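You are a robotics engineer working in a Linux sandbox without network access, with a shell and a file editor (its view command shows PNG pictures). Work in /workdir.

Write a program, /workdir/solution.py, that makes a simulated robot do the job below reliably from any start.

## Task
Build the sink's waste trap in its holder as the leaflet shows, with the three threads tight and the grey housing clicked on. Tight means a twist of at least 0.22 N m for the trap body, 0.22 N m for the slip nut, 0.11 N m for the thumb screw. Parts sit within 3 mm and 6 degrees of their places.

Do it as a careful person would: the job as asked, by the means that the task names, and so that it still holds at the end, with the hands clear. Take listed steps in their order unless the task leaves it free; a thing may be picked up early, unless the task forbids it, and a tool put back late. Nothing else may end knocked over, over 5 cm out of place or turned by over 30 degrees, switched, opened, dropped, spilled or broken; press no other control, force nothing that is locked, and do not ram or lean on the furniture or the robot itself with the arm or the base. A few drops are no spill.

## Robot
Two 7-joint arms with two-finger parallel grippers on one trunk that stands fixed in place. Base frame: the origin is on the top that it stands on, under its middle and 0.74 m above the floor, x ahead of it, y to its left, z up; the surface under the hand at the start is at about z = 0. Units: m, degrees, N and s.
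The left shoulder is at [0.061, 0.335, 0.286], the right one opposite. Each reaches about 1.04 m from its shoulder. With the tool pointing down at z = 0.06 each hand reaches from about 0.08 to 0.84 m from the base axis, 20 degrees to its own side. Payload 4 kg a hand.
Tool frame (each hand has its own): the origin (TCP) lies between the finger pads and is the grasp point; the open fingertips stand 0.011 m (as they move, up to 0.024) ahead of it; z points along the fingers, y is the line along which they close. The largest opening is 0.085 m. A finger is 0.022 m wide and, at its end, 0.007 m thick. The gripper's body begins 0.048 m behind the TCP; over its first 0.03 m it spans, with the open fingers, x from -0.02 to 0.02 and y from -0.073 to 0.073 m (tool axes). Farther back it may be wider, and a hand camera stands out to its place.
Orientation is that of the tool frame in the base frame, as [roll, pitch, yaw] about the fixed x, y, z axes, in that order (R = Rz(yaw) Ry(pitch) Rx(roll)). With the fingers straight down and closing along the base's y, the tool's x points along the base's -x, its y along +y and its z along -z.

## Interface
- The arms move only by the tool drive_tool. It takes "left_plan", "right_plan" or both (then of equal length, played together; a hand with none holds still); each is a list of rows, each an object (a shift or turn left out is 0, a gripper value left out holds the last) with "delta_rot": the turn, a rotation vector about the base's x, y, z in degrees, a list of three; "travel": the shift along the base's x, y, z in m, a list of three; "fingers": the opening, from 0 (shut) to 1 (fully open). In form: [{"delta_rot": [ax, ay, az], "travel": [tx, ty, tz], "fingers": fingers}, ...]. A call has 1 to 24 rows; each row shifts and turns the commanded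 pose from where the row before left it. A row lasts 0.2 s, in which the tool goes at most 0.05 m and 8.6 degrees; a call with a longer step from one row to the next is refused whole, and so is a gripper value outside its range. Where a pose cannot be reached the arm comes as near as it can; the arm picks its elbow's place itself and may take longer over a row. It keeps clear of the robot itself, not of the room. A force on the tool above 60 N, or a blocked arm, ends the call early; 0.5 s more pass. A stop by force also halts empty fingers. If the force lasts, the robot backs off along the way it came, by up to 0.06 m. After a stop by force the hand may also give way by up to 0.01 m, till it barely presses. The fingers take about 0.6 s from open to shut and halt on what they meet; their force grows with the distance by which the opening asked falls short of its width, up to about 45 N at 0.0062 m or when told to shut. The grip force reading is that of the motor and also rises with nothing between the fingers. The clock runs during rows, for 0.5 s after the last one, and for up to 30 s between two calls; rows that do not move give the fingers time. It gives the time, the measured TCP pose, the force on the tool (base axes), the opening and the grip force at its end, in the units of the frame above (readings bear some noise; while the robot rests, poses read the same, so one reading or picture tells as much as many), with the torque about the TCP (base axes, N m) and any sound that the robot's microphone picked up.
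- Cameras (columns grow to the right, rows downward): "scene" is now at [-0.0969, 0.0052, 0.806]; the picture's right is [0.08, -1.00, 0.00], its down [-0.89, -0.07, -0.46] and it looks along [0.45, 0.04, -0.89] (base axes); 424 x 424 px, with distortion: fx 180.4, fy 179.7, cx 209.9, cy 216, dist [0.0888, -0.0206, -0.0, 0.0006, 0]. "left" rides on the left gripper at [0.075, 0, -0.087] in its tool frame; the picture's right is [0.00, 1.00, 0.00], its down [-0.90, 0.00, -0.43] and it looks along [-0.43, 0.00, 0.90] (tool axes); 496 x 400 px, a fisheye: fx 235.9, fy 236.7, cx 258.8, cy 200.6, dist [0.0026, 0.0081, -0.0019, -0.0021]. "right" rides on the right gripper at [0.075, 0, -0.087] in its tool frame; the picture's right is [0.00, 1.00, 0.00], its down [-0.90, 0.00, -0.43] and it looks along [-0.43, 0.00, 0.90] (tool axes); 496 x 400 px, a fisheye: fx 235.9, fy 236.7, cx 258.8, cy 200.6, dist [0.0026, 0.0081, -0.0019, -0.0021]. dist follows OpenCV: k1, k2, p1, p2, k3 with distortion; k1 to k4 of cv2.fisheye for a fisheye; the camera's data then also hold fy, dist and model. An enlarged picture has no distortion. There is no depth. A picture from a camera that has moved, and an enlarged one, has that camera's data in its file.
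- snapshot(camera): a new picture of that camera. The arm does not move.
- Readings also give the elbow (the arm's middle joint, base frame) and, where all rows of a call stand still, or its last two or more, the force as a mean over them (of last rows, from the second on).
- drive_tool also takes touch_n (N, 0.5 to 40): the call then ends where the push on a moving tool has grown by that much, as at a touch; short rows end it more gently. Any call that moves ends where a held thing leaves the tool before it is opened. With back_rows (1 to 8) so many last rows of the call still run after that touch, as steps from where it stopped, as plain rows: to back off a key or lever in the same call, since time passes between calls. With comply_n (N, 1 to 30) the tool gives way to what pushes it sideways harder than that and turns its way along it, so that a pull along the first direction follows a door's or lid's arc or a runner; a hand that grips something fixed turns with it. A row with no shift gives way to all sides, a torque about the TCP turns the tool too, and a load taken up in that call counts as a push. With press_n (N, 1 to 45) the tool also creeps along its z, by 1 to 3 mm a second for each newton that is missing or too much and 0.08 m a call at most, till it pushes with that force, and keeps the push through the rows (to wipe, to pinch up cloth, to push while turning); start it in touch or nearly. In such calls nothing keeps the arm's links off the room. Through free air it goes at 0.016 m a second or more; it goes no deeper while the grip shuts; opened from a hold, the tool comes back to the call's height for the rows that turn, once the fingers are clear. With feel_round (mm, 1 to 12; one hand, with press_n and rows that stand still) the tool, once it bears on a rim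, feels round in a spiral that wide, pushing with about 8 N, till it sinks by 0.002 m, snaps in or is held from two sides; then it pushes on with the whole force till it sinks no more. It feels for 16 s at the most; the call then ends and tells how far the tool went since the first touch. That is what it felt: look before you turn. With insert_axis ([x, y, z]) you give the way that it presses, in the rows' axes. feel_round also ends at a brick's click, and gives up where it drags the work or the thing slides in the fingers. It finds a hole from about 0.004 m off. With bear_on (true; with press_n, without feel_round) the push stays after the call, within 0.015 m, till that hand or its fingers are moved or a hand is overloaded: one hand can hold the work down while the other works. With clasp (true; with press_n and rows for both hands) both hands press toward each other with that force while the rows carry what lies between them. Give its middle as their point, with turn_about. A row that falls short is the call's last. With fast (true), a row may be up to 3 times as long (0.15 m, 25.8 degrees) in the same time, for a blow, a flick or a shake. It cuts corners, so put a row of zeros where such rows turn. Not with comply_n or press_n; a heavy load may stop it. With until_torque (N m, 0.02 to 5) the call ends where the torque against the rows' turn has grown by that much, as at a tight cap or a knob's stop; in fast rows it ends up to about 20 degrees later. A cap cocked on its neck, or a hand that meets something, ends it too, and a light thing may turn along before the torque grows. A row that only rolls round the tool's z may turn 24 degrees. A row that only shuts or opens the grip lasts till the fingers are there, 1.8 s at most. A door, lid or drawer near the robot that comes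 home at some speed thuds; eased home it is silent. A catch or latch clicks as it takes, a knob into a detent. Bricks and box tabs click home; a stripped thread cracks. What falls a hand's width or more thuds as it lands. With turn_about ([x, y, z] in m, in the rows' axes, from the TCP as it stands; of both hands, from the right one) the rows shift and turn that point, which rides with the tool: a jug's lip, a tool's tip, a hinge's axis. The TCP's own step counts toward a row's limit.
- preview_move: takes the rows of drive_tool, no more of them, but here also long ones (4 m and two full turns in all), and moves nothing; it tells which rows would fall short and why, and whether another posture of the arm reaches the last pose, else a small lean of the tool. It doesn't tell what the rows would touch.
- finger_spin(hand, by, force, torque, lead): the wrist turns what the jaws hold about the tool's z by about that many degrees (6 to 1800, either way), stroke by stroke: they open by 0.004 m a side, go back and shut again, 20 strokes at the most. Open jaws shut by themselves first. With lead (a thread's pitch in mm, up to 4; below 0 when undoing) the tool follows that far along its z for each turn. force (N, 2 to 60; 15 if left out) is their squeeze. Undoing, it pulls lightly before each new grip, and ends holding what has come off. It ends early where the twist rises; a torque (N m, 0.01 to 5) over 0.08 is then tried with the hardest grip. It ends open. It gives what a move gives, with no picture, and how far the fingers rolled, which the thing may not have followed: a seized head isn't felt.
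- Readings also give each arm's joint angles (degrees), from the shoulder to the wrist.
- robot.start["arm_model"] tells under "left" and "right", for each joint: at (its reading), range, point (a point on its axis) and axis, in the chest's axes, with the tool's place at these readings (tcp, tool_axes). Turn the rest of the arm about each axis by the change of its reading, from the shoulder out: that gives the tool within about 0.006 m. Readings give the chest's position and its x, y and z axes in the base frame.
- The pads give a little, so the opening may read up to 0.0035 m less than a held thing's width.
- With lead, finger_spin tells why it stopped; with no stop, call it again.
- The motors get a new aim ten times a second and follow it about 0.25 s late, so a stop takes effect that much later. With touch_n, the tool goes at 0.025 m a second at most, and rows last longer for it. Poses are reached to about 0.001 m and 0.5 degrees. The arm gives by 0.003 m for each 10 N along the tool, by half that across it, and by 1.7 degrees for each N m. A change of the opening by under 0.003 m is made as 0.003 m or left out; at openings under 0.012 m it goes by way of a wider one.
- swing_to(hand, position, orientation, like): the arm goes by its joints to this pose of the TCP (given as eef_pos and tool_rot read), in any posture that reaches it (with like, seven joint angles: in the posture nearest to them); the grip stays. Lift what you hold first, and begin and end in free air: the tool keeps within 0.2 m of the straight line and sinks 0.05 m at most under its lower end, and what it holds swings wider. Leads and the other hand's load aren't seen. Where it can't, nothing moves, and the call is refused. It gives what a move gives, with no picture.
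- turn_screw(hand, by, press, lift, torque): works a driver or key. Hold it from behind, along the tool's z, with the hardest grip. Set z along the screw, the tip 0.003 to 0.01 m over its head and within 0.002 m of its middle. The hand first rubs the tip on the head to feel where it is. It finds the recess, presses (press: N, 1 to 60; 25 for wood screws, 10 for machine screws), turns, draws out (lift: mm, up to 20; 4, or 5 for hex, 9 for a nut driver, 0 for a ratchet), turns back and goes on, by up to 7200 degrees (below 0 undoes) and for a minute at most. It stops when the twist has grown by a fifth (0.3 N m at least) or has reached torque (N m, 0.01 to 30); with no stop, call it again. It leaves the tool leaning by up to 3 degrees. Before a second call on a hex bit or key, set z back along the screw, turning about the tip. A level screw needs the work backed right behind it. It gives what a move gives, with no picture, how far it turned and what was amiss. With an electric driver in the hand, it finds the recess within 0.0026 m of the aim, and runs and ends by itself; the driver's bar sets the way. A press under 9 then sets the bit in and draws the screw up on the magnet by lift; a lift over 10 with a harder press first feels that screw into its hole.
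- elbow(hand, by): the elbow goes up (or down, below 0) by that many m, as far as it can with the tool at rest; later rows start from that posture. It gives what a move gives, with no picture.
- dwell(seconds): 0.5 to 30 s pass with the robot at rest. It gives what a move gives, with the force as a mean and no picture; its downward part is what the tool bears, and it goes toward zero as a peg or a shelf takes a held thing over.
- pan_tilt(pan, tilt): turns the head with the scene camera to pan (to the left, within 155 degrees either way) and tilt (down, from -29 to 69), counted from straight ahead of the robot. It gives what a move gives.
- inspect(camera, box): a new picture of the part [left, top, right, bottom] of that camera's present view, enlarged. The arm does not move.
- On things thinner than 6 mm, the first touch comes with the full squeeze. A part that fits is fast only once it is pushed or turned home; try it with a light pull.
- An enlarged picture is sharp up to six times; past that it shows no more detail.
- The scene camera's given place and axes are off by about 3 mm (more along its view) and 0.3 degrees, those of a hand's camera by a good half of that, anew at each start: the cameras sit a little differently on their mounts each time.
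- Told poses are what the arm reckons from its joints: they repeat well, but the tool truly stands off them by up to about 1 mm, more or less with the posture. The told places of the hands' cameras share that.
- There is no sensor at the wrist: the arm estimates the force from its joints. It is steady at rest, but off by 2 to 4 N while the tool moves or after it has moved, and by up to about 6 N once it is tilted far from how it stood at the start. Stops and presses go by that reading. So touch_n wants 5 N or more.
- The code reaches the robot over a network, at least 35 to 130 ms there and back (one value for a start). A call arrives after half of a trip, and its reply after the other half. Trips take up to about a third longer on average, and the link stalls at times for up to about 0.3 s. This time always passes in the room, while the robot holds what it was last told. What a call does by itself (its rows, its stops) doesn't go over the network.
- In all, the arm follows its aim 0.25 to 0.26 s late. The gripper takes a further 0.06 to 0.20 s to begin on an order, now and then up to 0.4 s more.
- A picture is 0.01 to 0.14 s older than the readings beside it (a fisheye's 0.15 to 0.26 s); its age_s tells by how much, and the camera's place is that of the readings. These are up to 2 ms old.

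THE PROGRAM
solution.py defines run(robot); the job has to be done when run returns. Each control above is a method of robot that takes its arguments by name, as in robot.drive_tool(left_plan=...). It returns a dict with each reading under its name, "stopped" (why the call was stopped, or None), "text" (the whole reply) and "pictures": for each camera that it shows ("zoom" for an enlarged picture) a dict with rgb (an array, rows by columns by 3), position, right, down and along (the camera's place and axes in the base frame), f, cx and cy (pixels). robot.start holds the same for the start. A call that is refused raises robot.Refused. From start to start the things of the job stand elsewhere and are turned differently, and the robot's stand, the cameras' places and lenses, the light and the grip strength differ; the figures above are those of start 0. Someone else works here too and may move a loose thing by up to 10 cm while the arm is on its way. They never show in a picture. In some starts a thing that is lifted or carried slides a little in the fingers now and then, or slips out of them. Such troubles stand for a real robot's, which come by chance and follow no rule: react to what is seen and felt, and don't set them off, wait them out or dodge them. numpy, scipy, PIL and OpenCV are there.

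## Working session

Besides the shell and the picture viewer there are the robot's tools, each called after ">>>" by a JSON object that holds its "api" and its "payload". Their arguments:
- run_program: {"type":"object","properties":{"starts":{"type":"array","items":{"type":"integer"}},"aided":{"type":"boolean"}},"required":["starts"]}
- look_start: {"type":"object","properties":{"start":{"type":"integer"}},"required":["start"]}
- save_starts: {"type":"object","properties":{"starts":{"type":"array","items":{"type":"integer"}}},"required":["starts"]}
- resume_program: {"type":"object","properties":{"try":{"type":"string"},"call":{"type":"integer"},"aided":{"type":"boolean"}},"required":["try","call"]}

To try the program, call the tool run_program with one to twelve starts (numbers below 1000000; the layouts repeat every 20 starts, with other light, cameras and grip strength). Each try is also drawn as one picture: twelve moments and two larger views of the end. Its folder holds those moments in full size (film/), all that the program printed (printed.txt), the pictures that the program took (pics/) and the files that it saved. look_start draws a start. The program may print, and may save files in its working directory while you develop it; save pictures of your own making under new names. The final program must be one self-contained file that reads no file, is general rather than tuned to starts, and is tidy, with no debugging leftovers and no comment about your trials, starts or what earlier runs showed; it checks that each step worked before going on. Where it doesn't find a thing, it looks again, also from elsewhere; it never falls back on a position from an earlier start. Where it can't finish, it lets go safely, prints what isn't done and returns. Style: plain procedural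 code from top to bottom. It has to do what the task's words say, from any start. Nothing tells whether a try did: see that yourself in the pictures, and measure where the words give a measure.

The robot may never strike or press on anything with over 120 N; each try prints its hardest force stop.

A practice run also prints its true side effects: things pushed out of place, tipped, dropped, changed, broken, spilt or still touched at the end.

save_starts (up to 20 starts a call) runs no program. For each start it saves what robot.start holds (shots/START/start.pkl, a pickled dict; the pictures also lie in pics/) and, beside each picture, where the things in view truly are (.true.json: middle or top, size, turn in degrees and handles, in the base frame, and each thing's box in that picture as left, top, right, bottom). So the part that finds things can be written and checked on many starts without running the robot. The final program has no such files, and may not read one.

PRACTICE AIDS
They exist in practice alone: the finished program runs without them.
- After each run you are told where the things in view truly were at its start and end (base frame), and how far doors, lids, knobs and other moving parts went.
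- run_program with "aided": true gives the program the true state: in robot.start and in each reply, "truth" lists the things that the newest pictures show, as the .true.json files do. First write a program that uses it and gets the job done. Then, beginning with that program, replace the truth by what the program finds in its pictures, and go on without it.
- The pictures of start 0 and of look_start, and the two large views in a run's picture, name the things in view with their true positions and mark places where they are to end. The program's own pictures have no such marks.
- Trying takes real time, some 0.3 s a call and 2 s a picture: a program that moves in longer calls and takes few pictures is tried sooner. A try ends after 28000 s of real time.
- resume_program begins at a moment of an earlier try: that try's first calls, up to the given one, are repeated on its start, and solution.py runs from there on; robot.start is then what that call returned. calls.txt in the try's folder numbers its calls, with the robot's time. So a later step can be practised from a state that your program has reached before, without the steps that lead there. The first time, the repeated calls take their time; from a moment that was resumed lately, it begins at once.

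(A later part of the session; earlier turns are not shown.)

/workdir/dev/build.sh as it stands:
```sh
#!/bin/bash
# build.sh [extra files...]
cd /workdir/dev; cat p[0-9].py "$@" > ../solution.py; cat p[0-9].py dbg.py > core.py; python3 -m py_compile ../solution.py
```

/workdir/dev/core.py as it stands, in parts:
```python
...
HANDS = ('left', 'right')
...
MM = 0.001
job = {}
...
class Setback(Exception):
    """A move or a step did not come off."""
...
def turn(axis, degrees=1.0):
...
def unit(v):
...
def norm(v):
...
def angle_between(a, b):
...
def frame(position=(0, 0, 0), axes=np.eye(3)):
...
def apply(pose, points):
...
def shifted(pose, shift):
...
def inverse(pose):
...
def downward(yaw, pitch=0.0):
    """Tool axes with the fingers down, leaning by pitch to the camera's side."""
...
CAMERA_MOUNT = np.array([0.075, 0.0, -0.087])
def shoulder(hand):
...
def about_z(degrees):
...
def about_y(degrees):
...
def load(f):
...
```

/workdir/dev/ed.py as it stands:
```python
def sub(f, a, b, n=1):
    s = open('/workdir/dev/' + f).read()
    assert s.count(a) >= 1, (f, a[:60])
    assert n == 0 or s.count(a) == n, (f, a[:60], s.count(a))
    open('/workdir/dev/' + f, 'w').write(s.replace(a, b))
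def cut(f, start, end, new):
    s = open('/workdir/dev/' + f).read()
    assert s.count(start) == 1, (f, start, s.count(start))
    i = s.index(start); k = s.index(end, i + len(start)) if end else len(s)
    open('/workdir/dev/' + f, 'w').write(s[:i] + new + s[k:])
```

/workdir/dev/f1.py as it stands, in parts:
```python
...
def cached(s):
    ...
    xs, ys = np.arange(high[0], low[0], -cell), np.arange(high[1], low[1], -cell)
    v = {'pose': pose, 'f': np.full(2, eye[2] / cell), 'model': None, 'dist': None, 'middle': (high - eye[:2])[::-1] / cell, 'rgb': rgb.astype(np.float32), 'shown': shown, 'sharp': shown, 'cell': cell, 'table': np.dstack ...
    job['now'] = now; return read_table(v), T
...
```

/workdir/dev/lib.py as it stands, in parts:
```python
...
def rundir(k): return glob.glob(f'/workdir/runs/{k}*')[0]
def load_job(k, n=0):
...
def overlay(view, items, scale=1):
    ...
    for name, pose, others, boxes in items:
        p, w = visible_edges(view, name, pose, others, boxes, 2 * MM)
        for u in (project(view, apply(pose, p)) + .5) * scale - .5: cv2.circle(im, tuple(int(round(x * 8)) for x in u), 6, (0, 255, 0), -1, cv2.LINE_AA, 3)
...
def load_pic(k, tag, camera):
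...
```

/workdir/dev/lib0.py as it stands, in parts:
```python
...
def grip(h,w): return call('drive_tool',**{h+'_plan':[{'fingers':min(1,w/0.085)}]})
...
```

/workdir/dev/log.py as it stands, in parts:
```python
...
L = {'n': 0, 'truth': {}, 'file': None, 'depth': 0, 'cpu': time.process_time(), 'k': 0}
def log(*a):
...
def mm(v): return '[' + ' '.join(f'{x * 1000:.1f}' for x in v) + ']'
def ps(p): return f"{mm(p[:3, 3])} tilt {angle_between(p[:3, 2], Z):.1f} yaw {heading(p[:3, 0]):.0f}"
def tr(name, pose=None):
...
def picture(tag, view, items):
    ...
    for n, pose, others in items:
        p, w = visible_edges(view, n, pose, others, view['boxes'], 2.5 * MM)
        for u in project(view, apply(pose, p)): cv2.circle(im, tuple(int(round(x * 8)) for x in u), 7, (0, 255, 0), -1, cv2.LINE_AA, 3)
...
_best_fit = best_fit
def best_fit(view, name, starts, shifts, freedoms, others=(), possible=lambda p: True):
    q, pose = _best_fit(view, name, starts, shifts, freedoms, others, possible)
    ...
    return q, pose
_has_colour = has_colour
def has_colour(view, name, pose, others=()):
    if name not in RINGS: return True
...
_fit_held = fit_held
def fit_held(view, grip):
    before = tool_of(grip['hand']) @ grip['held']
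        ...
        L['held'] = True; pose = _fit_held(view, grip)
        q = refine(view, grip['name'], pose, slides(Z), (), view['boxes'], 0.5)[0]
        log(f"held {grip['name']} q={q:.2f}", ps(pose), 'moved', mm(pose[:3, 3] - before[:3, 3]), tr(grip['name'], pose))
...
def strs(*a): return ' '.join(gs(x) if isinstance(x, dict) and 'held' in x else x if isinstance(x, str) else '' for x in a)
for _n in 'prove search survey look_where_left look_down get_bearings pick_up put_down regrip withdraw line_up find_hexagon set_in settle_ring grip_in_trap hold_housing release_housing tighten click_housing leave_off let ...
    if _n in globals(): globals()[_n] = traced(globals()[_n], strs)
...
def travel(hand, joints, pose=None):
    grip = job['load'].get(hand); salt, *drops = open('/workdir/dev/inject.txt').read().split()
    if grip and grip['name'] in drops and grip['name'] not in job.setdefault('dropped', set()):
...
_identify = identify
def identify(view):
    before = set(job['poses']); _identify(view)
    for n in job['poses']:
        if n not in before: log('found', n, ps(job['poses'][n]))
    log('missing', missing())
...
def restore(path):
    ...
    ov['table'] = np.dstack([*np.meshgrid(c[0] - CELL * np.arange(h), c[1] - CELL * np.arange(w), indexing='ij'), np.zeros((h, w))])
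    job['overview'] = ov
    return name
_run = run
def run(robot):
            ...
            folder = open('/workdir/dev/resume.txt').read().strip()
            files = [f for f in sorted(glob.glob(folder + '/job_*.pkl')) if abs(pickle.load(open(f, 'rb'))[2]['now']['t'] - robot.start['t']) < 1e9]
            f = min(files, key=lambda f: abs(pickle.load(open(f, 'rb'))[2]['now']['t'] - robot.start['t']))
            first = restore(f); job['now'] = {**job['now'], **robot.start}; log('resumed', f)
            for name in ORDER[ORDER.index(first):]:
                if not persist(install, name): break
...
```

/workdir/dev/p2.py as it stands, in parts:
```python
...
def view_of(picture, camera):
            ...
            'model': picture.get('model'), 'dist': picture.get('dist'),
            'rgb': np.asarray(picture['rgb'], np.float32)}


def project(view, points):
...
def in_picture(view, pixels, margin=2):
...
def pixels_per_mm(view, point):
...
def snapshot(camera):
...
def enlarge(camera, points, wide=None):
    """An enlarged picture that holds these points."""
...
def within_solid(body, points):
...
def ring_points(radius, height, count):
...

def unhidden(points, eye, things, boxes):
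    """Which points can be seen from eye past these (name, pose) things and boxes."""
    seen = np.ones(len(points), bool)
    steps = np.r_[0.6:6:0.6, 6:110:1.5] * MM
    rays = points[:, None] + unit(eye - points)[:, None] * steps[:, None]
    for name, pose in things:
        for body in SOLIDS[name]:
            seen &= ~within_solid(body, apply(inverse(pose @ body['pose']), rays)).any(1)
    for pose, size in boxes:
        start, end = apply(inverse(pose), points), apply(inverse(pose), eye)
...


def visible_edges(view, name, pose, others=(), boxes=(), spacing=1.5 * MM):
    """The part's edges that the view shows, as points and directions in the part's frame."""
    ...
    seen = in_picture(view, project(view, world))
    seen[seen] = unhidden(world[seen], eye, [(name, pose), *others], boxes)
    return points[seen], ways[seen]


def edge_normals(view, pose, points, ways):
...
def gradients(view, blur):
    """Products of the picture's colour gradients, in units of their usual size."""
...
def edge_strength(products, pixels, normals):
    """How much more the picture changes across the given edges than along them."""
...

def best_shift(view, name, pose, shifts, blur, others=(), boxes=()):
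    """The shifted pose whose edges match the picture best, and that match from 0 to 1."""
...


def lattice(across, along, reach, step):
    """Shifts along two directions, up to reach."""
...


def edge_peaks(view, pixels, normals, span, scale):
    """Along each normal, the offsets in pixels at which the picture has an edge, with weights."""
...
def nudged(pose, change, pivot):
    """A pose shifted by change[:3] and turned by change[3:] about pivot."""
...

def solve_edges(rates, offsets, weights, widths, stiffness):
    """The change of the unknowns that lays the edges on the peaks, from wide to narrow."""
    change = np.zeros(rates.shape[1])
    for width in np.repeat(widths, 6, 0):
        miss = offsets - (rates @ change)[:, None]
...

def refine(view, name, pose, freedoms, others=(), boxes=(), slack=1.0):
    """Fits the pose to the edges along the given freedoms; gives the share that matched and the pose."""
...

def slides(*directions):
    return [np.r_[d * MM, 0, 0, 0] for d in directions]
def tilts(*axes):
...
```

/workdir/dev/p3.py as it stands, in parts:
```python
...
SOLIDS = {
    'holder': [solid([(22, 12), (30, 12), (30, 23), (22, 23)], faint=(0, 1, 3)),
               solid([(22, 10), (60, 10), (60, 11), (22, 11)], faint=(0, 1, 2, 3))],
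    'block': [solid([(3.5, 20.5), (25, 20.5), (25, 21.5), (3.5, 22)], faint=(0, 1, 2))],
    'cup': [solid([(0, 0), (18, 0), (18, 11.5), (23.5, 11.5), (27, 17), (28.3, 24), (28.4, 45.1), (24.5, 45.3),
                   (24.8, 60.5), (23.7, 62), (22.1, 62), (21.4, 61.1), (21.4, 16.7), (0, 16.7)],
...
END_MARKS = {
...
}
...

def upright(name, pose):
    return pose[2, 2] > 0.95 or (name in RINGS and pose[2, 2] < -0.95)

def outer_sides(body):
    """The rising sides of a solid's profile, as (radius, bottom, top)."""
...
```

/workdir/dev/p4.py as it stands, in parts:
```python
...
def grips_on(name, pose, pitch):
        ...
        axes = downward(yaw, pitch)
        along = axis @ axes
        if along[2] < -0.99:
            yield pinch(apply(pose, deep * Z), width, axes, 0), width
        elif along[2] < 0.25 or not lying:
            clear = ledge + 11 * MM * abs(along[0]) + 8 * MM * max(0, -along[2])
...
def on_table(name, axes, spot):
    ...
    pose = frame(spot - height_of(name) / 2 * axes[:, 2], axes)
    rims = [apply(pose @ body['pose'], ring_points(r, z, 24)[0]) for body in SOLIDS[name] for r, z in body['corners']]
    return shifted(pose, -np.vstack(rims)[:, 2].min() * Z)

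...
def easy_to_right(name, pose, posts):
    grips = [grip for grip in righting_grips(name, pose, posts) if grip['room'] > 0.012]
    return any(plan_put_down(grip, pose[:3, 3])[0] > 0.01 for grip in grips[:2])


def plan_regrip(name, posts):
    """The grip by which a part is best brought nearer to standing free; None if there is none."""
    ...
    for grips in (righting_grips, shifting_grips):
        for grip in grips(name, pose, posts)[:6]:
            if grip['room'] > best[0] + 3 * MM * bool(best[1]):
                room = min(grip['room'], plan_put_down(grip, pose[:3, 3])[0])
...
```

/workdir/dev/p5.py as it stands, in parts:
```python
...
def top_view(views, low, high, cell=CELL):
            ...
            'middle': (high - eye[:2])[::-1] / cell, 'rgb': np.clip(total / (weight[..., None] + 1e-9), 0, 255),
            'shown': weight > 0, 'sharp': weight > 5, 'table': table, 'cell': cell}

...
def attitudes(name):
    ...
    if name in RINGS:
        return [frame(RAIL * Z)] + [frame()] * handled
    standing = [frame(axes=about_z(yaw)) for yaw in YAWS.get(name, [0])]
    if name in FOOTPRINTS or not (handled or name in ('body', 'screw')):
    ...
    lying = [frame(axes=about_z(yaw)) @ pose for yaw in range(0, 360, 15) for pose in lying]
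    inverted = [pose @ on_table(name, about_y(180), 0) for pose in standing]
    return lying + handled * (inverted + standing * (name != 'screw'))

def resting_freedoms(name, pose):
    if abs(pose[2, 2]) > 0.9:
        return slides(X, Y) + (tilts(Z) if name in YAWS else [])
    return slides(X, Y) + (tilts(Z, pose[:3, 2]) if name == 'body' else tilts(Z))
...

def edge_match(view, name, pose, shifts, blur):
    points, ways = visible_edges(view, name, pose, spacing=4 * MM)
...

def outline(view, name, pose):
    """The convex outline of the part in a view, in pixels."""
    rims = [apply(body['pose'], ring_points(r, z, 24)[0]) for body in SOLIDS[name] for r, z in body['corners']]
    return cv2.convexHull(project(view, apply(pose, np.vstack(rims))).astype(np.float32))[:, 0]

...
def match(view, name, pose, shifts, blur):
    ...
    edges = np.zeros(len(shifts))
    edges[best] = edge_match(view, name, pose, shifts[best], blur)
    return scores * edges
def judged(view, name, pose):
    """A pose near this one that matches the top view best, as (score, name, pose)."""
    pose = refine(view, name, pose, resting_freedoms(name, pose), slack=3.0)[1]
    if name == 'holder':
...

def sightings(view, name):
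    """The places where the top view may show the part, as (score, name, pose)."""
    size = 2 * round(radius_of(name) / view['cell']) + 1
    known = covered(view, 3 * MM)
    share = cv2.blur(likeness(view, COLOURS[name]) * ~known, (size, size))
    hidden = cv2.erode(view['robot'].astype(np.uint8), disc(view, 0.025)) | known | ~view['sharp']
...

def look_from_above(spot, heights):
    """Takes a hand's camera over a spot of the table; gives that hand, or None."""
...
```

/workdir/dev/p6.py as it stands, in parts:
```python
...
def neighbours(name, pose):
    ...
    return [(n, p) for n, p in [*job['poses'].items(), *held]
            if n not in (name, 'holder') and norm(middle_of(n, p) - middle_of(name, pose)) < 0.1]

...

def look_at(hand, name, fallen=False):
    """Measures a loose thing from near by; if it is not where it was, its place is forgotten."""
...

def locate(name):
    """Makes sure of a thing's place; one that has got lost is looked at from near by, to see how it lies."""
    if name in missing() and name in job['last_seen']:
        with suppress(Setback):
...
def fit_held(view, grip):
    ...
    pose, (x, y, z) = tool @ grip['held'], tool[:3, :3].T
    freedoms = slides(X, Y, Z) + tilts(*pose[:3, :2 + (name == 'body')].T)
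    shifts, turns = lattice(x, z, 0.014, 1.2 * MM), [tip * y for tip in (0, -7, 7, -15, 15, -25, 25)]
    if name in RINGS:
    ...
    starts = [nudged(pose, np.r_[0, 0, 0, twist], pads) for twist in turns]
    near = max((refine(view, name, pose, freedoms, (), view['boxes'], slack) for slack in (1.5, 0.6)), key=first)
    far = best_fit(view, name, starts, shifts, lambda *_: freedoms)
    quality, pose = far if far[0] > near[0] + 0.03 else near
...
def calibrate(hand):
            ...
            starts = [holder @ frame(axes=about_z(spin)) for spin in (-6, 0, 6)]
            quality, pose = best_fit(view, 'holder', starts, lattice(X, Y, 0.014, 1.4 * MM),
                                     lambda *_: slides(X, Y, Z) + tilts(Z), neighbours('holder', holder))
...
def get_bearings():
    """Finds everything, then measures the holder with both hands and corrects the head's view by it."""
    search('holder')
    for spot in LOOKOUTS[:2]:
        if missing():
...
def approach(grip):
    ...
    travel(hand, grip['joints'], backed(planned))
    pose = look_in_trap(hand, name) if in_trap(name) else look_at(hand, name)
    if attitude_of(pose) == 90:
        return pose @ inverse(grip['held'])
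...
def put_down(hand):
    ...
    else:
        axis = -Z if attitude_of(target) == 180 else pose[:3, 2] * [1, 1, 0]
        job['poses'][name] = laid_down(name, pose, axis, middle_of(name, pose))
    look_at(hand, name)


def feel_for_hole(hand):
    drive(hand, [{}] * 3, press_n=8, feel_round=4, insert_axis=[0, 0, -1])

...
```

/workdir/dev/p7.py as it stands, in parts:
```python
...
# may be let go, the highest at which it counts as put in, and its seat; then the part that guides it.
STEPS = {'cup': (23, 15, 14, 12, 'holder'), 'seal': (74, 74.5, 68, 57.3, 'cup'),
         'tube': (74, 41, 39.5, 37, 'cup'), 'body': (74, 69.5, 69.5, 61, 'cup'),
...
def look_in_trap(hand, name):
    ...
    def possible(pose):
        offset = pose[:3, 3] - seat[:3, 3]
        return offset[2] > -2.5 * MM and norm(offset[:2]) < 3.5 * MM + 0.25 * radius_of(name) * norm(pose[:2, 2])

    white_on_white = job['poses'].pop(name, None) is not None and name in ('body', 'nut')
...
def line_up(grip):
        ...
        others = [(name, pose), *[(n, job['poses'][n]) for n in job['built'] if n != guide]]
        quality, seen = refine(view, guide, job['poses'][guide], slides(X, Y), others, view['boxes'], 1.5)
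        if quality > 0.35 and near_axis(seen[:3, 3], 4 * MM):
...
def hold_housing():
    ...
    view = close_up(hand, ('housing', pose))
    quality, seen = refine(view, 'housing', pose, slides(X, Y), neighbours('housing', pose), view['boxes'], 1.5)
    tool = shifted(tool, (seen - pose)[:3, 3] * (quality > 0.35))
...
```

```bash
cd /workdir/dev; mkdir -p bak; cp p[0-9].py log.py bak/; cat > /tmp/e.py <<'E'
import sys; sys.path.insert(0, '/workdir/dev')
from ed import *
# ---- p2: several views at once
sub('p2.py', "'rgb': np.asarray(picture['rgb'], np.float32)}", "'rgb': np.asarray(picture['rgb'], np.float32), 'boxes': ()}")
sub('p2.py', "def visible_edges(view, name, pose, others=(), boxes=(), spacing=1.5 * MM):", "def visible_edges(view, name, pose, others=(), spacing=1.5 * MM):")
sub('p2.py', "[(name, pose), *others], boxes)", "[(name, pose), *others], view['boxes'])")
cut('p2.py', "def best_shift(", "def lattice(", '''def edge_match(view, name, pose, shifts, blur, others=(), spacing=3 * MM):
    """How well the part's edges match the picture at each of these shifts, from 0 to 1."""
    points, ways = visible_edges(view, name, pose, others, spacing)
    if len(points) < 12:
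        return np.zeros(len(shifts))
    normals = edge_normals(view, pose, points, ways)[1]
    products = gradients(view, blur * pixels_per_mm(view, pose[:3, 3]))
    pixels = project(view, apply(pose, points) + shifts[:, None])
    strength = edge_strength(products, pixels, normals) * in_picture(view, pixels)
    return (strength / (strength + 5)).mean(1)


def best_shift(views, name, pose, shifts, others):
    scores = sum(edge_match(view, name, pose, shifts, 0.8, others) for view in views)
    return float(scores.max()), shifted(pose, shifts[scores.argmax()])


''')
cut('p2.py', "def refine(", "def slides(", '''def edge_terms(view, pose, edges, freedoms, pivot, width):
    """For each edge point: how the freedoms move it, the picture's edges near it, and how far to heed them."""
    scale = pixels_per_mm(view, pivot)
    pixels, normals = edge_normals(view, pose, *edges)
    rates = np.array([((project(view, apply(nudged(pose, 0.1 * f, pivot), edges[0])) - pixels) * normals).sum(1) * 10
                      for f in freedoms]).T
    offsets, weights = edge_peaks(view, pixels, normals, max(3.0, (2.5 * width + 0.5) * scale), scale)
    widths = np.maximum(np.geomspace(width, max(width / 2.5, 0.18), 4) * scale, 0.6)
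    return rates, offsets, weights, np.tile(widths, (len(pixels), 1))


def refine(views, name, pose, freedoms, others=(), slack=1.0):
    """Fits the pose to the edges along the given freedoms; gives the share that matched and the pose."""
    quality = 0.0
    for width in (slack, slack / 2.5, 0.25):
        edges = [visible_edges(view, name, pose, others) for view in views]
        if min(len(points) for points, _ in edges) < 20:
            return 0.0, pose
        pivot = apply(pose, edges[0][0].mean(0) * Z)
        terms = [edge_terms(view, pose, seen, freedoms, pivot, width) for view, seen in zip(views, edges)]
        change, matched = solve_edges(*map(np.vstack, zip(*terms)))
        pose, quality = nudged(pose, change @ np.array(freedoms), pivot), float(matched.mean())
    return quality, pose


''')
sub('p2.py', "def solve_edges(rates, offsets, weights, widths, stiffness):", "def solve_edges(rates, offsets, weights, widths):")
sub('p2.py', """    change = np.zeros(rates.shape[1])
    for width in np.repeat(widths, 6, 0):""", """    change, stiffness = np.zeros(rates.shape[1]), 0.5 * np.eye(rates.shape[1])
    for width in np.repeat(widths.T, 6, 0):""")
sub('p2.py', """def unhidden(points, eye, things, boxes):
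    \"\"\"Which points can be seen from eye past these (name, pose) things and boxes.\"\"\"
    seen = np.ones(len(points), bool)
    steps = np.r_[0.6:6:0.6, 6:110:1.5] * MM
    rays = points[:, None] + unit(eye - points)[:, None] * steps[:, None]
    for name, pose in things:
        for body in SOLIDS[name]:
            seen &= ~within_solid(body, apply(inverse(pose @ body['pose']), rays)).any(1)
""", """def within_things(points, things):
    inside = np.zeros(points.shape[:-1], bool)
    for name, pose in things:
        for body in SOLIDS[name]:
            inside |= within_solid(body, apply(inverse(pose @ body['pose']), points))
    return inside


def unhidden(points, eye, things, boxes):
    \"\"\"Which points can be seen from eye past these (name, pose) things and boxes.\"\"\"
    steps = np.r_[0.6:6:0.6, 6:110:1.5] * MM
    seen = ~within_things(points[:, None] + unit(eye - points)[:, None] * steps[:, None], things).any(1)
""")
# ---- p3
sub('p3.py', "def outer_sides(body):", '''def rim_points(name, pose):
    rims = [apply(body['pose'], ring_points(r, z, 24)[0]) for body in SOLIDS[name] for r, z in body['corners']]
    return apply(pose, np.vstack(rims))


def outer_sides(body):''')
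cut('p3.py', "def upright(name, pose):", "def rim_points", "")
sub('p4.py', """    rims = [apply(pose @ body['pose'], ring_points(r, z, 24)[0]) for body in SOLIDS[name] for r, z in body['corners']]
    return shifted(pose, -np.vstack(rims)[:, 2].min() * Z)""", """    return shifted(pose, -rim_points(name, pose)[:, 2].min() * Z)""")
sub('p4.py', """        along = axis @ axes
        if along[2] < -0.99:""", """        along = axis @ axes
        if abs(along[1]) > 0.1:
            continue
        if along[2] < -0.99:""")
sub('p4.py', """        for grip in grips(name, pose, posts)[:6]:
            if grip['room']""", """        for grip in from_both_sides(grips(name, pose, posts), 4):
            if grip['room']""")
sub('p4.py', "def plan_regrip(", '''def from_both_sides(grips, count):
    """The best grips with the camera toward the part's top, and the best with it toward its foot."""
    sides = [[grip for grip in grips if (grip['held'][0, 2] > 0) == side][:count] for side in (True, False)]
    return sorted(sum(sides, []), key=lambda grip: -grip['merit'])


def plan_regrip(''')
sub('p4.py', """    return any(plan_put_down(grip, pose[:3, 3])[0] > 0.01 for grip in grips[:2])""",
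"""    return any(plan_put_down(grip, pose[:3, 3])[0] > 0.01 for grip in from_both_sides(grips, 1))""")
# ---- p5
sub('p5.py', "'shown': weight > 0, 'sharp': weight > 5, 'table': table, 'cell': cell}", "'shown': weight > 0, 'sharp': weight > 5, 'table': table, 'cell': cell, 'boxes': ()}")
cut('p5.py', "def edge_match(", "def outline(", "")
sub('p5.py', """    rims = [apply(body['pose'], ring_points(r, z, 24)[0]) for body in SOLIDS[name] for r, z in body['corners']]
    return cv2.convexHull(project(view, apply(pose, np.vstack(rims))).astype(np.float32))[:, 0]""",
"""    return cv2.convexHull(project(view, rim_points(name, pose)).astype(np.float32))[:, 0]""")
sub('p5.py', "edge_match(view, name, pose, shifts[best], blur)", "edge_match(view, name, pose, shifts[best], blur, spacing=4 * MM)")
sub('p5.py', "refine(view, name, pose, resting", "refine([view], name, pose, resting")
sub('p5.py', """        return [frame(RAIL * Z)] + [frame()] * handled
""", """        leaning = [on_table(name, turn(about_z(yaw)[:, 1], 22), 0) for yaw in range(0, 360, 45)]
        return [frame(RAIL * Z)] + [frame(), *leaning] * handled
""")
sub('p5.py', """    inverted = [pose @ on_table(name, about_y(180), 0) for pose in standing]
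""", """    inverted = [pose @ on_table(name, about_y(180), 0) for pose in standing if name not in END_MARKS]
""")
sub('p5.py', """    if abs(pose[2, 2]) > 0.9:
        return slides""", """    if abs(pose[2, 2]) > 0.9 or name in RINGS:
        return slides""")
sub('p5.py', """def sightings(view, name):
    \"\"\"The places where the top view may show the part, as (score, name, pose).\"\"\"""", """def sightings(view, name, anywhere=False):
    \"\"\"The places where the top view may show the part, as (score, name, pose); anywhere, also on other things.\"\"\"""")
sub('p5.py', "    known = covered(view, 3 * MM)\n", "    known = covered(view, 3 * MM) & (not anywhere)\n")
sub('p5.py', """    identify(view)
    job['clutter'] = clutter_in(view)
""", """    identify(view)
    job['clutter'] = clutter_in(view)
    return view
""")
cut('p5.py', "def look_from_above(", None, '''def look_from_above(spot, heights, back=0.0):
    """Takes a hand's camera over a spot of the table, or that far back from it; gives that hand, or None."""
    tools = [frame([*spot[:2], height] - downward(yaw) @ (CAMERA_MOUNT - back * X), downward(yaw))
             for height in heights for yaw in (0, 45, -45, 90, -90, 135, -135, 180)]
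    return visit(sorted(HANDS, key=lambda h: norm((shoulder(h) - spot)[:2])), tools)


def look_down(spot):
    """Looks at a piece of the table with a hand camera, for what the head cannot see; gives the view, if any."""
    spot = np.array([*spot[:2], 0])
    hand = look_from_above(spot, (0.42,))
    if not hand:
        return None
    views = [snapshot(hand), enlarge(hand, [spot + (a, b, 0) for a in (-0.2, 0.2) for b in (-0.2, 0.2)])]
    view = read_table(top_view(views, spot[:2] - 0.33, spot[:2] + 0.33))
    view['sharp'] &= np.abs(view['table'] - spot).max(2) < 0.23
    identify(view)
    job['clutter'] = clutter_in(job['overview'])
    return view
''')
# ---- p6
sub('p6.py', "norm(middle_of(n, p) - middle_of(name, pose)) < 0.1]", "norm((middle_of(n, p) - middle_of(name, pose))[:2]) < 0.09]")
cut('p6.py', "def best_fit(", "def has_colour(", '''def best_fit(views, name, starts, shifts, freedoms, others=(), possible=lambda pose: True):
    """Searches from these poses over these shifts and refines; gives the share that matched and the pose."""
    def refined(start, slack):
        quality, pose = refine(views, name, start, freedoms(name, start), others, slack)
        return quality if possible(pose) and has_colour(views[0], name, pose, others) else 0.0, pose

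    rough = sorted((best_shift(views, name, start, shifts, others) for start in starts), key=first)
    best = max((refined(pose, slack) for _, pose in rough[-4 - len(starts) // 5:] for slack in (1.5, 0.6)), key=first)
    for change in np.vstack([step * np.array(freedoms(name, best[1])) for step in (2, -2)]):
        best = max(best, refined(nudged(best[1], change, middle_of(name, best[1])), 0.8), key=first)
    return best


def all_freedoms(name, pose):
    return slides(X, Y, Z) + tilts(*pose[:3, :2 + (name in YAWS)].T)


def buried(name, pose, others):
    """Whether a part in this pose would lie in the table or in other things."""
    points = rim_points(name, pose)
    return points[:, 2].min() < -2.5 * MM or within_things(points, others).mean() > 0.2


''')
cut('p6.py', "def look_at(", "def fit_held(", '''def accept(view, name, quality, pose, expected):
    """Takes a fit as the thing's place if it is good enough; if not, the place where it was expected is in doubt."""
    if name == 'screw' and stands_out(view, name, pose):
        # The screw mirrors the table, so its edges may be faint.
        quality += 0.15
    if not good_fit(name, quality):
        job['doubts'].append((name, expected))
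        raise Setback(f'the {name} is not where it was seen')
    job['poses'][name] = pose
    job['unproven'].discard(name)
    return pose


def look_at(hand, name):
    """Measures a loose thing from near by; if it is not where it was, its place is forgotten."""
    pose = job['poses'].pop(name)
    middle = job['last_seen'][name] = middle_of(name, pose)
    spins = (-20, -10, 0, 10, 20) if name in YAWS or attitude_of(pose) == 90 else (0,)
    starts = [nudged(pose, np.r_[0, 0, 0, spin * Z], middle) for spin in spins]
    view = close_up(hand, (name, pose), margin=0.016)
    fit = best_fit([view], name, starts, lattice(X, Y, 0.014, 1.4 * MM), resting_freedoms, neighbours(name, pose))
    return accept(view, name, *fit, middle)


def fallen_fit(views, name, spot, floors, others):
    """The pose of a part that rests on one of these floors near a spot, or leans on something there."""
    def fit(starts, shifts):
        return best_fit(views, name, starts, shifts, all_freedoms, others, lambda pose: not buried(name, pose, others))

    best = fit([shifted(attitude, [*spot[:2], floor]) for attitude in attitudes(name) for floor in floors],
               lattice(X, Y, 0.026, 1.4 * MM))
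    for _ in range(3):
        if name in job['handled'] and best[0] < LEAST_FIT[name] + 0.15:
            changes = job['chance'].normal([0, 0, 3 * MM, 0, 0, 0], [0, 0, 6 * MM, 9, 9, 9], (30, 6))
            starts = [nudged(best[1], change, middle_of(name, best[1])) for change in changes]
            best = max(best, fit(starts, lattice(X, Y, 8 * MM, MM)), key=first)
    return best


def study(name, floors=(0,)):
    """Looks from two sides at a thing that was only seen from afar, to tell whether it is that and how it lies."""
    pose, views = job['poses'][name], []
    middle = middle_of(name, pose)
    with suppress(Setback):
        for back in (0, 0.08):
            hand = look_from_above(middle, np.array(CLOSE_HEIGHTS) + floors[0], back)
            views += [close_up(hand, (name, pose), margin=0.028)] if hand else []
    del job['poses'][name]
    if views:
        quality, pose = fallen_fit(views, name, middle, floors, neighbours(name, pose))
        with suppress(Setback):
            accept(views[0], name, quality, right_way_round(views[0], name, pose), middle)


def follow_up(name, view):
    """Studies what a top view shows of a lost thing: the find in it, or else its best faint likenesses."""
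    if name in job['poses'] and name in job['last_seen']:
        study(name)
    if view and name in missing() and name in job['last_seen']:
        for score, _, pose in sorted(sightings(view, name, anywhere=True), key=first, reverse=True)[:2]:
            if score > 0.3 and name in missing():
                job['poses'][name] = pose
                study(name)


def search(name):
    """Looks for a thing where it was last seen, with the head, among what was taken for others, then elsewhere."""
    if name in job['last_seen']:
        follow_up(name, look_down(job['last_seen'][name]))
    if name in missing():
        follow_up(name, survey())
    for spot in LOOKOUTS[:2]:
        if name in missing():
            follow_up(name, look_down(spot))
    for suspect in sorted(job['unproven'] - {'holder', *RINGS}):
        if name in missing() and name not in RINGS and suspect in job['poses']:
            place = middle_of(suspect, job['poses'][suspect])
            study(suspect)
            if suspect in missing():
                follow_up(name, look_down(place))
    for spot in LOOKOUTS[2:]:
        if name in missing():
            follow_up(name, look_down(spot))


def look_where_left(name):
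    """Looks whether a lost part is on the trap or in the block, if it was last seen there."""
    place = job['last_seen'][name]
    if name in STEPS and near_axis(place, 0.06):
        with suppress(Setback):
            look_in_trap(stand_over_trap(name), name)
        if name in missing() or name in RINGS and not put_in(name):
            meets = step_of(name)['meets']
            job['poses'][name] = on_axis(meets)
            study(name, meets - np.array([0, 0.01, 0.02]))
    elif name == 'screw' and 'block' in job['poses'] and norm((place - job['poses']['block'][:3, 3])[:2]) < 0.04:
        hand = look_from_above(place, CLOSE_HEIGHTS)
        if hand:
            job['poses'][name] = frame(job['poses']['block'][:3, 3] + SCREW_IN_BLOCK * Z)
            look_at(hand, name)


def locate(name):
    if name in missing() and name in job['last_seen']:
        with suppress(Setback):
            look_where_left(name)
    if name in missing():
        search(name)
    if name in missing():
        job['doubts'].clear()
        job['handled'].add(name)
        raise Setback(f'the {name} is nowhere to be seen')


''')
sub('p6.py', "    freedoms = slides(X, Y, Z) + tilts(*pose[:3, :2 + (name == 'body')].T)\n", "    freedoms = all_freedoms(name, pose)\n")
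sub('p6.py', "refine(view, name, pose, freedoms, (), view['boxes'], slack)", "refine([view], name, pose, freedoms, (), slack)")
sub('p6.py', "far = best_fit(view, name", "far = best_fit([view], name")
sub('p6.py', "best_fit(view, 'holder'", "best_fit([view], 'holder'")
sub('p6.py', "    search('holder')\n", "    locate('holder')\n")
sub('p6.py', "    pose = look_in_trap(hand, name) if in_trap(name) else look_at(hand, name)\n", "    pose = look_in_trap(hand, name) if put_in(name) else look_at(hand, name)\n")
sub('p6.py', """        axis = -Z if attitude_of(target) == 180 else pose[:3, 2] * [1, 1, 0]
        job['poses'][name] = laid_down(name, pose, axis, middle_of(name, pose))
    look_at(hand, name)
""", """        axis = -Z if attitude_of(target) == 180 else pose[:3, 2] * [1, 1, 0]
        job['poses'][name] = laid_down(name, pose, axis, middle_of(name, pose))
    if attitude_of(target) == 90:
        study(name)
    else:
        look_at(hand, name)
""")
# ---- p7
sub('p7.py', """        return offset[2] > -2.5 * MM and norm(offset[:2]) < 3.5 * MM + 0.25 * radius_of(name) * norm(pose[:2, 2])
""", """        centred = norm(offset[:2]) < 3.5 * MM + 0.25 * radius_of(name) * norm(pose[:2, 2])
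        return centred and offset[2] > -2.5 * MM and not (name in RINGS and buried(name, pose, others))
""")
sub('p7.py', "best_fit(view, name, starts", "best_fit([view], name, starts")
sub('p7.py', "refine(view, guide, job['poses'][guide], slides(X, Y), others, view['boxes'], 1.5)", "refine([view], guide, job['poses'][guide], slides(X, Y), others, 1.5)")
sub('p7.py', "refine(view, 'housing', pose, slides(X, Y), neighbours('housing', pose), view['boxes'], 1.5)", "refine([view], 'housing', pose, slides(X, Y), neighbours('housing', pose), 1.5)")
sub('p7.py', "'cup': (23, 15, 14, 12, 'holder')", "'cup': (23, 18, 14, 12, 'holder')")
sub('p7.py', """    locate(name)
    if not put_in(name):
        set_in""", """    if job['setbacks'] and name not in THREADS and in_trap(name):
        job['last_seen'][name] = job['poses'].pop(name)[:3, 3]
    locate(name)
    if not put_in(name):
        set_in""")
# ---- dev
sub('log.py', "visible_edges(view, n, pose, others, view['boxes'], 2.5 * MM)", "visible_edges(view, n, pose, others, 2.5 * MM)")
cut('log.py', "def best_fit(view,", "_has_colour = has", '''def best_fit(views, name, starts, shifts, freedoms, others=(), possible=lambda p: True):
    q, pose = _best_fit(views, name, starts, shifts, freedoms, others, possible)
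    if not L.get('held'):
        log(f'fit{len(views)} {name} q={q:.2f}', ps(pose), tr(name, pose))
        for k, view in enumerate(views): picture(name + ['', '_b'][k], view, [(name, pose, others)])
    return q, pose
''')
sub('log.py', "refine(view, grip['name'], pose, slides(Z), (), view['boxes'], 0.5)", "refine([view], grip['name'], pose, slides(Z), (), 0.5)")
sub('log.py', "'prove search survey", "'study search survey")
sub('log.py', "    job['overview'] = ov\n", "    job['overview'] = dict(ov, boxes=())\n")
sub('lib.py', "visible_edges(view, name, pose, others, boxes, 2 * MM)", "visible_edges(view, name, pose, others, 2 * MM)")
sub('f1.py', "'cell': cell,", "'cell': cell, 'boxes': (),")
E
python3 /tmp/e.py; ./build.sh log.py; grep -n "upright(" p*.py | grep -v stood; sed -n 1,6p ../runs/047_start19/calls.txt; grep -n "look_down\|survey" ../runs/047_start19/log.txt | sed -n 6,12p; grep -n "look_down\|survey" ../runs/047_start4/log.txt | awk '$2>545' | head -4; ls ../runs/047_start19/pics | grep -n 'left.png\|right.png' | tr '\n' ' '
```

```text
1 1.2 s drive_tool
2 5.4 s swing_to
3 9.6 s swing_to
4 14.1 s swing_to
5 18.6 s swing_to
6 19.8 s pan_tilt
346: 223   477.4     > look_down 
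353: 228   493.3     > look_down 
359: 232   500.9     > look_down 
368: 239   522.0     > look_down 
374: 243   526.9     > look_down 
382: 249   545.2     > look_down 
391: 256   562.9     > look_down 
874: 549  1219.5     > look_down 
880: 553  1224.8     > survey 
895: 565  1234.8     > look_down 
901: 569  1246.7     > look_down 
2:000_left.png 4:000_right.png 52:107_right.png 82:242_right.png 104:258_left.png 108:264_left.png 112:268_left.png 116:276_right.png 120:280_right.png 124:286_left.png 128:294_right.png 132:301_left.png 136:306_right.png 140:310_right.png 144:317_left.png 150:330_right.png 172:346_left.png 176:351_left.png 180:356_left.png 184:363_right.png 188:367_right.png 192:374_left.png 196:381_right.png 200:388_left.png 204:393_right.png 208:397_right.png 212:404_left.png 218:416_right.png 240:432_left.png 244:437_left.png 248:441_left.png 252:449_right.png 256:453_right.png 260:459_left.png 264:467_right.png 268:473_left.png 272:478_right.png 276:482_right.png 280:489_left.png 286:501_right.png 308:517_left.png 312:522_left.png 316:526_left.png 320:534_right.png 324:538_right.png 328:544_left.png 332:551_right.png 336:558_left.png 340:563_right.png 344:567_right.png 348:573_left.png 354:586_right.png 376:602_left.png 380:607_left.png 384:611_left.png 388:618_right.png 392:622_right.png 396:629_left.png 400:636_right.png 404:642_left.png 408:647_right.png 412:652_right.png 416:658_left.png 422:670_right.png 444:686_left.png 448:691_left.png 452:695_left.png 456:702_right.png 460:706_right.png 464:713_left.png 468:720_right.png 472:726_left.png 476:731_right.png 480:735_right.png 484:741_left.png 490:754_right.png 512:770_left.png 516:775_left.png 520:779_left.png 524:786_right.png 528:790_right.png 532:796_left.png 536:804_right.png 540:810_left.png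 544:815_right.png 548:819_right.png 552:825_left.png 
```

```bash
cd /workdir/dev; cat > /tmp/e.py <<'E'
import sys; sys.path.insert(0, '/workdir/dev')
from ed import *
sub('p6.py', "    pose = look_in_trap(hand, name) if put_in(name) else look_at(hand, name)\n", "    pose = look_in_trap(hand, name) if in_trap(name) and job['poses'][name][2, 2] > 0.99 else look_at(hand, name)\n")
sub('p6.py', """    if name in job['poses'] and name in job['last_seen']:
        study(name)
    if view and name in missing() and name in job['last_seen']:
""", """    lost = name in job['last_seen'] or name in job['handled']
    if lost and name in job['poses']:
        study(name)
    if lost and view and name in missing():
""")
E
python3 /tmp/e.py; ./build.sh log.py; cat > /tmp/c.py <<'E'
exec(open('/workdir/dev/lib.py').read())
ims = []
for run, call, name, true in (('047_start19', 195, 'seal', (.298, -.12)), ('047_start4', 549, 'washer', (.435, .038)), ('047_start18', 193, 'seal', (.236, .197))):
    load_job(run, call)
    calls = [l.split() for l in open(rundir(run) + '/calls.txt')]
    tags = sorted(os.path.basename(f)[:-5] for f in glob.glob(rundir(run) + '/pics/*.json'))
    tags.sort(key=lambda t: int(t.split('_')[0]))
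    shots = [c for c in calls if c[3] in ('snapshot', 'inspect')]
    k = [i for i, c in enumerate(shots) if int(c[0]) > call and c[3] == 'snapshot'][0]
    tag = tags[3 + k]; cam = tag.split('_')[1]
    views = [load_pic(run, tags[3 + k + i].split('_')[0], cam) for i in (0, 1)]
    spot = views[0]['pose'][:3, 3] * [1, 1, 0]
    view = read_table(top_view(views, spot[:2] - 0.33, spot[:2] + 0.33)); view['robot'] &= False
    view['sharp'] &= np.abs(view['table'] - spot).max(2) < 0.23
    for anywhere in (False, True):
        t0 = time.time(); S = sorted(sightings(view, name, anywhere), key=first, reverse=True)
        print(run, tag, anywhere, f'{time.time() - t0:.0f}s', [(round(float(s), 2), mm(p[:2, 3] - true), round(angle_between(p[:3, 2], Z))) for s, _, p in S[:4]])
    u = project(view, np.array([*true, 0])).astype(int); im = overlay(view, [(name, S[0][2], (), ())])
    ims.append(cv2.resize(im[u[1] - 80:u[1] + 80, u[0] - 80:u[0] + 80], (420, 420), interpolation=cv2.INTER_CUBIC))
    ov = load_job(run, call + 90) and job['overview']; job['doubts'] = []; job['poses'].pop(name, None)
    t0 = time.time(); S = sorted(sightings(job['overview'], name, True), key=first, reverse=True)
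    print('   head', f'{time.time() - t0:.0f}s', [(round(float(s), 2), mm(p[:2, 3] - true), round(angle_between(p[:3, 2], Z))) for s, _, p in S[:4]])
cv2.imwrite('/tmp/m.png', np.hstack(ims))
E
OMP_NUM_THREADS=1 python3 /tmp/c.py
```

```text
047_start19 242_right False 0s [(0.79, '[1.3 -2.5]', 22), (0.71, '[0.9 -2.4]', 0), (0.71, '[-0.2 -2.2]', 22), (0.66, '[-1.0 -2.7]', 22)]
047_start19 242_right True 1s [(0.77, '[1.7 -2.9]', 22), (0.71, '[0.9 -2.4]', 0), (0.65, '[2.7 -3.1]', 22), (0.64, '[-0.0 -1.2]', 22)]
   head 2s [(0.41, '[0.5 -1.0]', 22), (0.36, '[7.3 -2.7]', 0), (0.31, '[1.0 -0.7]', 22), (0.25, '[187.0 338.1]', 22)]
047_start4 603_right False 0s [(0.38, '[2.2 2.0]', 22), (0.14, '[12.4 5.9]', 22), (0.14, '[12.7 4.0]', 22), (0.1, '[12.7 4.4]', 0)]
047_start4 603_right True 0s [(0.7, '[-1.3 1.4]', 22), (0.41, '[5.1 2.7]', 0), (0.33, '[-5.1 0.6]', 22), (0.3, '[5.7 2.5]', 22)]
   head 1s [(0.44, '[2.8 0.1]', 22), (0.19, '[8.9 0.9]', 22), (0.18, '[-4.4 2.4]', 22), (0.17, '[-3.7 3.3]', 22)]
047_start18 230_left False 0s [(1.07, '[-0.5 -0.6]', 0), (1.03, '[-1.3 -0.5]', 22), (0.98, '[-1.1 -0.6]', 22), (0.98, '[-1.5 0.1]', 22)]
047_start18 230_left True 1s [(1.07, '[-0.5 -0.6]', 0), (1.06, '[-1.2 -0.5]', 22), (1.02, '[-1.1 -0.6]', 0), (0.98, '[-1.1 -0.6]', 22)]
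   head 2s [(1.01, '[-1.1 -0.5]', 22), (0.98, '[2.4 2.2]', 0), (0.96, '[-2.2 -2.3]', 0), (0.85, '[-1.2 0.0]', 22)]
```

View /tmp/m.png

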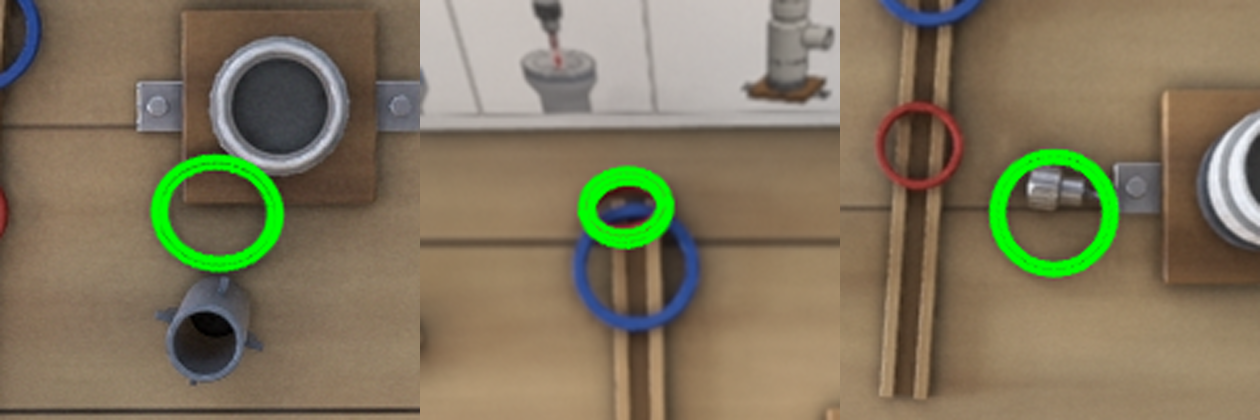

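```bash
cd /workdir/dev; cat > /tmp/e.py <<'E'
import sys; sys.path.insert(0, '/workdir/dev')
from ed import *
cut('log.py', "            files = [f for f", "            first = restore", """            files = [f for pattern in folder.split() for f in sorted(glob.glob(pattern + '/job_*.pkl'))]
            def off(f):
                now = pickle.load(open(f, 'rb'))[2]['now']
                return 0.01 * abs(now['t'] - robot.start['t']) + sum(norm(np.subtract(now[h + '_eef_pos'], robot.start[h + '_eef_pos'])) for h in HANDS)
            f = min(files, key=off)
""")
sub('log.py', "first = restore(f)", "begun = restore(f)"); sub('log.py', "ORDER.index(first)", "ORDER.index(begun)")
E
python3 /tmp/e.py; echo '/workdir/runs/047*' > resume.txt; ./build.sh log.py
```

```text
(no output)
```

>>> {"api": "resume_program", "payload": {"try": "047_start18", "call": 193, "aided": true}}

```text
start 18: the program ran to its end; ended at 821 s after 210 calls; force stops 0; side effects: none; picture: runs/048_start18/film.png
truly, at the start (base frame, m): trap cup middle [0.181, -0.114, 0.031], turned 37.0 degrees; cup seal middle [0.18, 0.264, 0.011], turned -94.0 degrees; dip tube middle [0.269, -0.122, 0.03], turned -92.0 degrees; inlet pipe middle [0.213, 0.36, 0.048], turned -105.0 degrees; pipe washer middle [0.265, 0.258, 0.012], turned -94.0 degrees; waste gasket middle [0.35, 0.253, 0.011], turned -94.0 degrees; waste strainer middle [0.272, 0.429, 0.006], turned -166.0 degrees; trap body middle [0.147, 0.02, 0.025], turned -24.0 degrees; slip nut middle [0.019, 0.106, 0.012], turned 170.0 degrees; waste housing middle [0.027, 0.465, 0.023], turned 170.0 degrees; thumb screw middle [0.24, 0.188, 0.01], turned -97.0 degrees; trap leaflet middle [0.514, 0.082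, 0.133], turned -90.0 degrees; soap grate middle [0.278, -0.205, 0.007], turned -86.0 degrees; seal rest middle [0.265, 0.258, 0.005], turned -94.0 degrees; short flask middle [0.338, -0.285, 0.04], turned -90.0 degrees; black pump head middle [0.164, -0.21, 0.009], turned -90.0 degrees
truly, at the end (base frame, m): trap cup middle [0.248, 0.101, 0.043], turned 150.0 degrees; cup seal middle [0.226, 0.193, 0.004], turned -57.0 degrees; dip tube middle [0.269, -0.122, 0.03], turned -92.0 degrees; inlet pipe middle [0.213, 0.36, 0.048], turned -105.0 degrees; pipe washer middle [0.266, 0.258, 0.012], turned -94.0 degrees; waste gasket middle [0.351, 0.253, 0.011], turned -94.0 degrees; waste strainer middle [0.272, 0.429, 0.006], turned -166.0 degrees; trap body middle [0.342, -0.046, 0.025], turned -50.0 degrees; slip nut middle [0.019, 0.106, 0.012], turned 170.0 degrees; waste housing middle [0.027, 0.465, 0.023], turned 170.0 degrees; thumb screw middle [0.225, 0.185, 0.01], turned -110.0 degrees; long pump tube middle [0.308, -0.814, 0.07], turned -90.0 degrees; short pump tube middle [0.308, -0.866, 0.085], turned -90.0 degrees; tall flask middle [0.338, -0.685, 0.055], turned -90.0 degrees; pump block middle [0.308, -0.84, 0.047], turned -90.0 degrees; bristle head middle [0.343, -0.585, 0.023], turned -90.0 degrees
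Setback: the fingers did not get hold of the seal.
Setback: the fingers did not get hold of the seal.
Setback: no hand can get at the seal.
Setback: no hand can get at the seal.
Setback: no hand can get at the seal.
Setback: the fingers did not get hold of the seal.
Setback: the fingers did not get hold of the seal.
Setback: the fingers did not get hold of the seal.
built ['cup']
```

>>> {"api": "resume_program", "payload": {"try": "047_start4", "call": 191, "aided": true}}

```text
start 4: the program ran to its end; ended at 919 s after 199 calls; force stops 0; side effects: none; picture: runs/049_start4/film.png
truly, at the start (base frame, m): trap cup middle [0.075, -0.167, 0.031], turned 141.0 degrees; cup seal middle [0.24, 0.031, 0.011], turned -89.0 degrees; dip tube middle [0.22, -0.198, 0.03], turned 54.0 degrees; inlet pipe middle [0.254, 0.102, 0.048], turned 1.0 degrees; pipe washer middle [0.325, 0.033, 0.012], turned -89.0 degrees; waste gasket middle [0.41, 0.034, 0.011], turned -89.0 degrees; waste strainer middle [0.007, 0.117, 0.006], turned -80.0 degrees; trap body middle [0.39, -0.095, 0.026], turned 158.0 degrees; slip nut middle [0.156, -0.035, 0.012], turned -4.0 degrees; waste housing middle [0.398, 0.258, 0.023], turned -28.0 degrees; thumb screw middle [0.37, 0.156, 0.01], turned 129.0 degrees; trap leaflet middle [0.573, -0.015, 0.133], turned -89.0 degrees; seal rest middle [0.325, 0.033, 0.005], turned -89.0 degrees; soap grate middle [0.328, -0.405, 0.007], turned -86.0 degrees; short flask middle [0.388, -0.485, 0.04], turned -90.0 degrees; screw block middle [0.238, 0.215, 0.011], turned -90.0 degrees
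truly, at the end (base frame, m): trap cup middle [0.298, -0.1, 0.043], turned 149.0 degrees; cup seal middle [0.293, -0.098, 0.072], turned -84.0 degrees; dip tube middle [0.28, -0.185, 0.018], turned 118.0 degrees; inlet pipe middle [0.254, 0.102, 0.048], turned 1.0 degrees; pipe washer middle [0.323, 0.033, 0.012], turned -89.0 degrees; waste gasket middle [0.408, 0.034, 0.011], turned -89.0 degrees; waste strainer middle [0.007, 0.117, 0.006], turned -80.0 degrees; trap body middle [0.284, 0.345, 0.041], turned 117.0 degrees; slip nut middle [0.154, -0.02, 0.012], turned -5.0 degrees; waste housing middle [0.398, 0.258, 0.023], turned -28.0 degrees; thumb screw middle [0.37, 0.156, 0.01], turned 129.0 degrees; bamboo tray middle [0.258, 0.7, 0.018], turned -90.0 degrees; stone stand middle [0.273, -0.682, 0.011], turned -90.0 degrees; black collar middle [0.208, -0.485, 0.013], turned -90.0 degrees; bristle head middle [0.393, -0.785, 0.023], turned -90.0 degrees; neck seal middle [0.293, -0.495, 0.005], turned -90.0 degrees
Setback: the fingers did not get hold of the seal.
Setback: injected drop.
Setback: no hand can get at the tube.
Setback: the tube is not where it was seen.
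Setback: the tube is not where it was seen.
Setback: the tube is not where it was seen.
Setback: the tube is not where it was seen.
Setback: the tube is not where it was seen.
Setback: the tube is not where it was seen.
built ['cup', 'seal']
```

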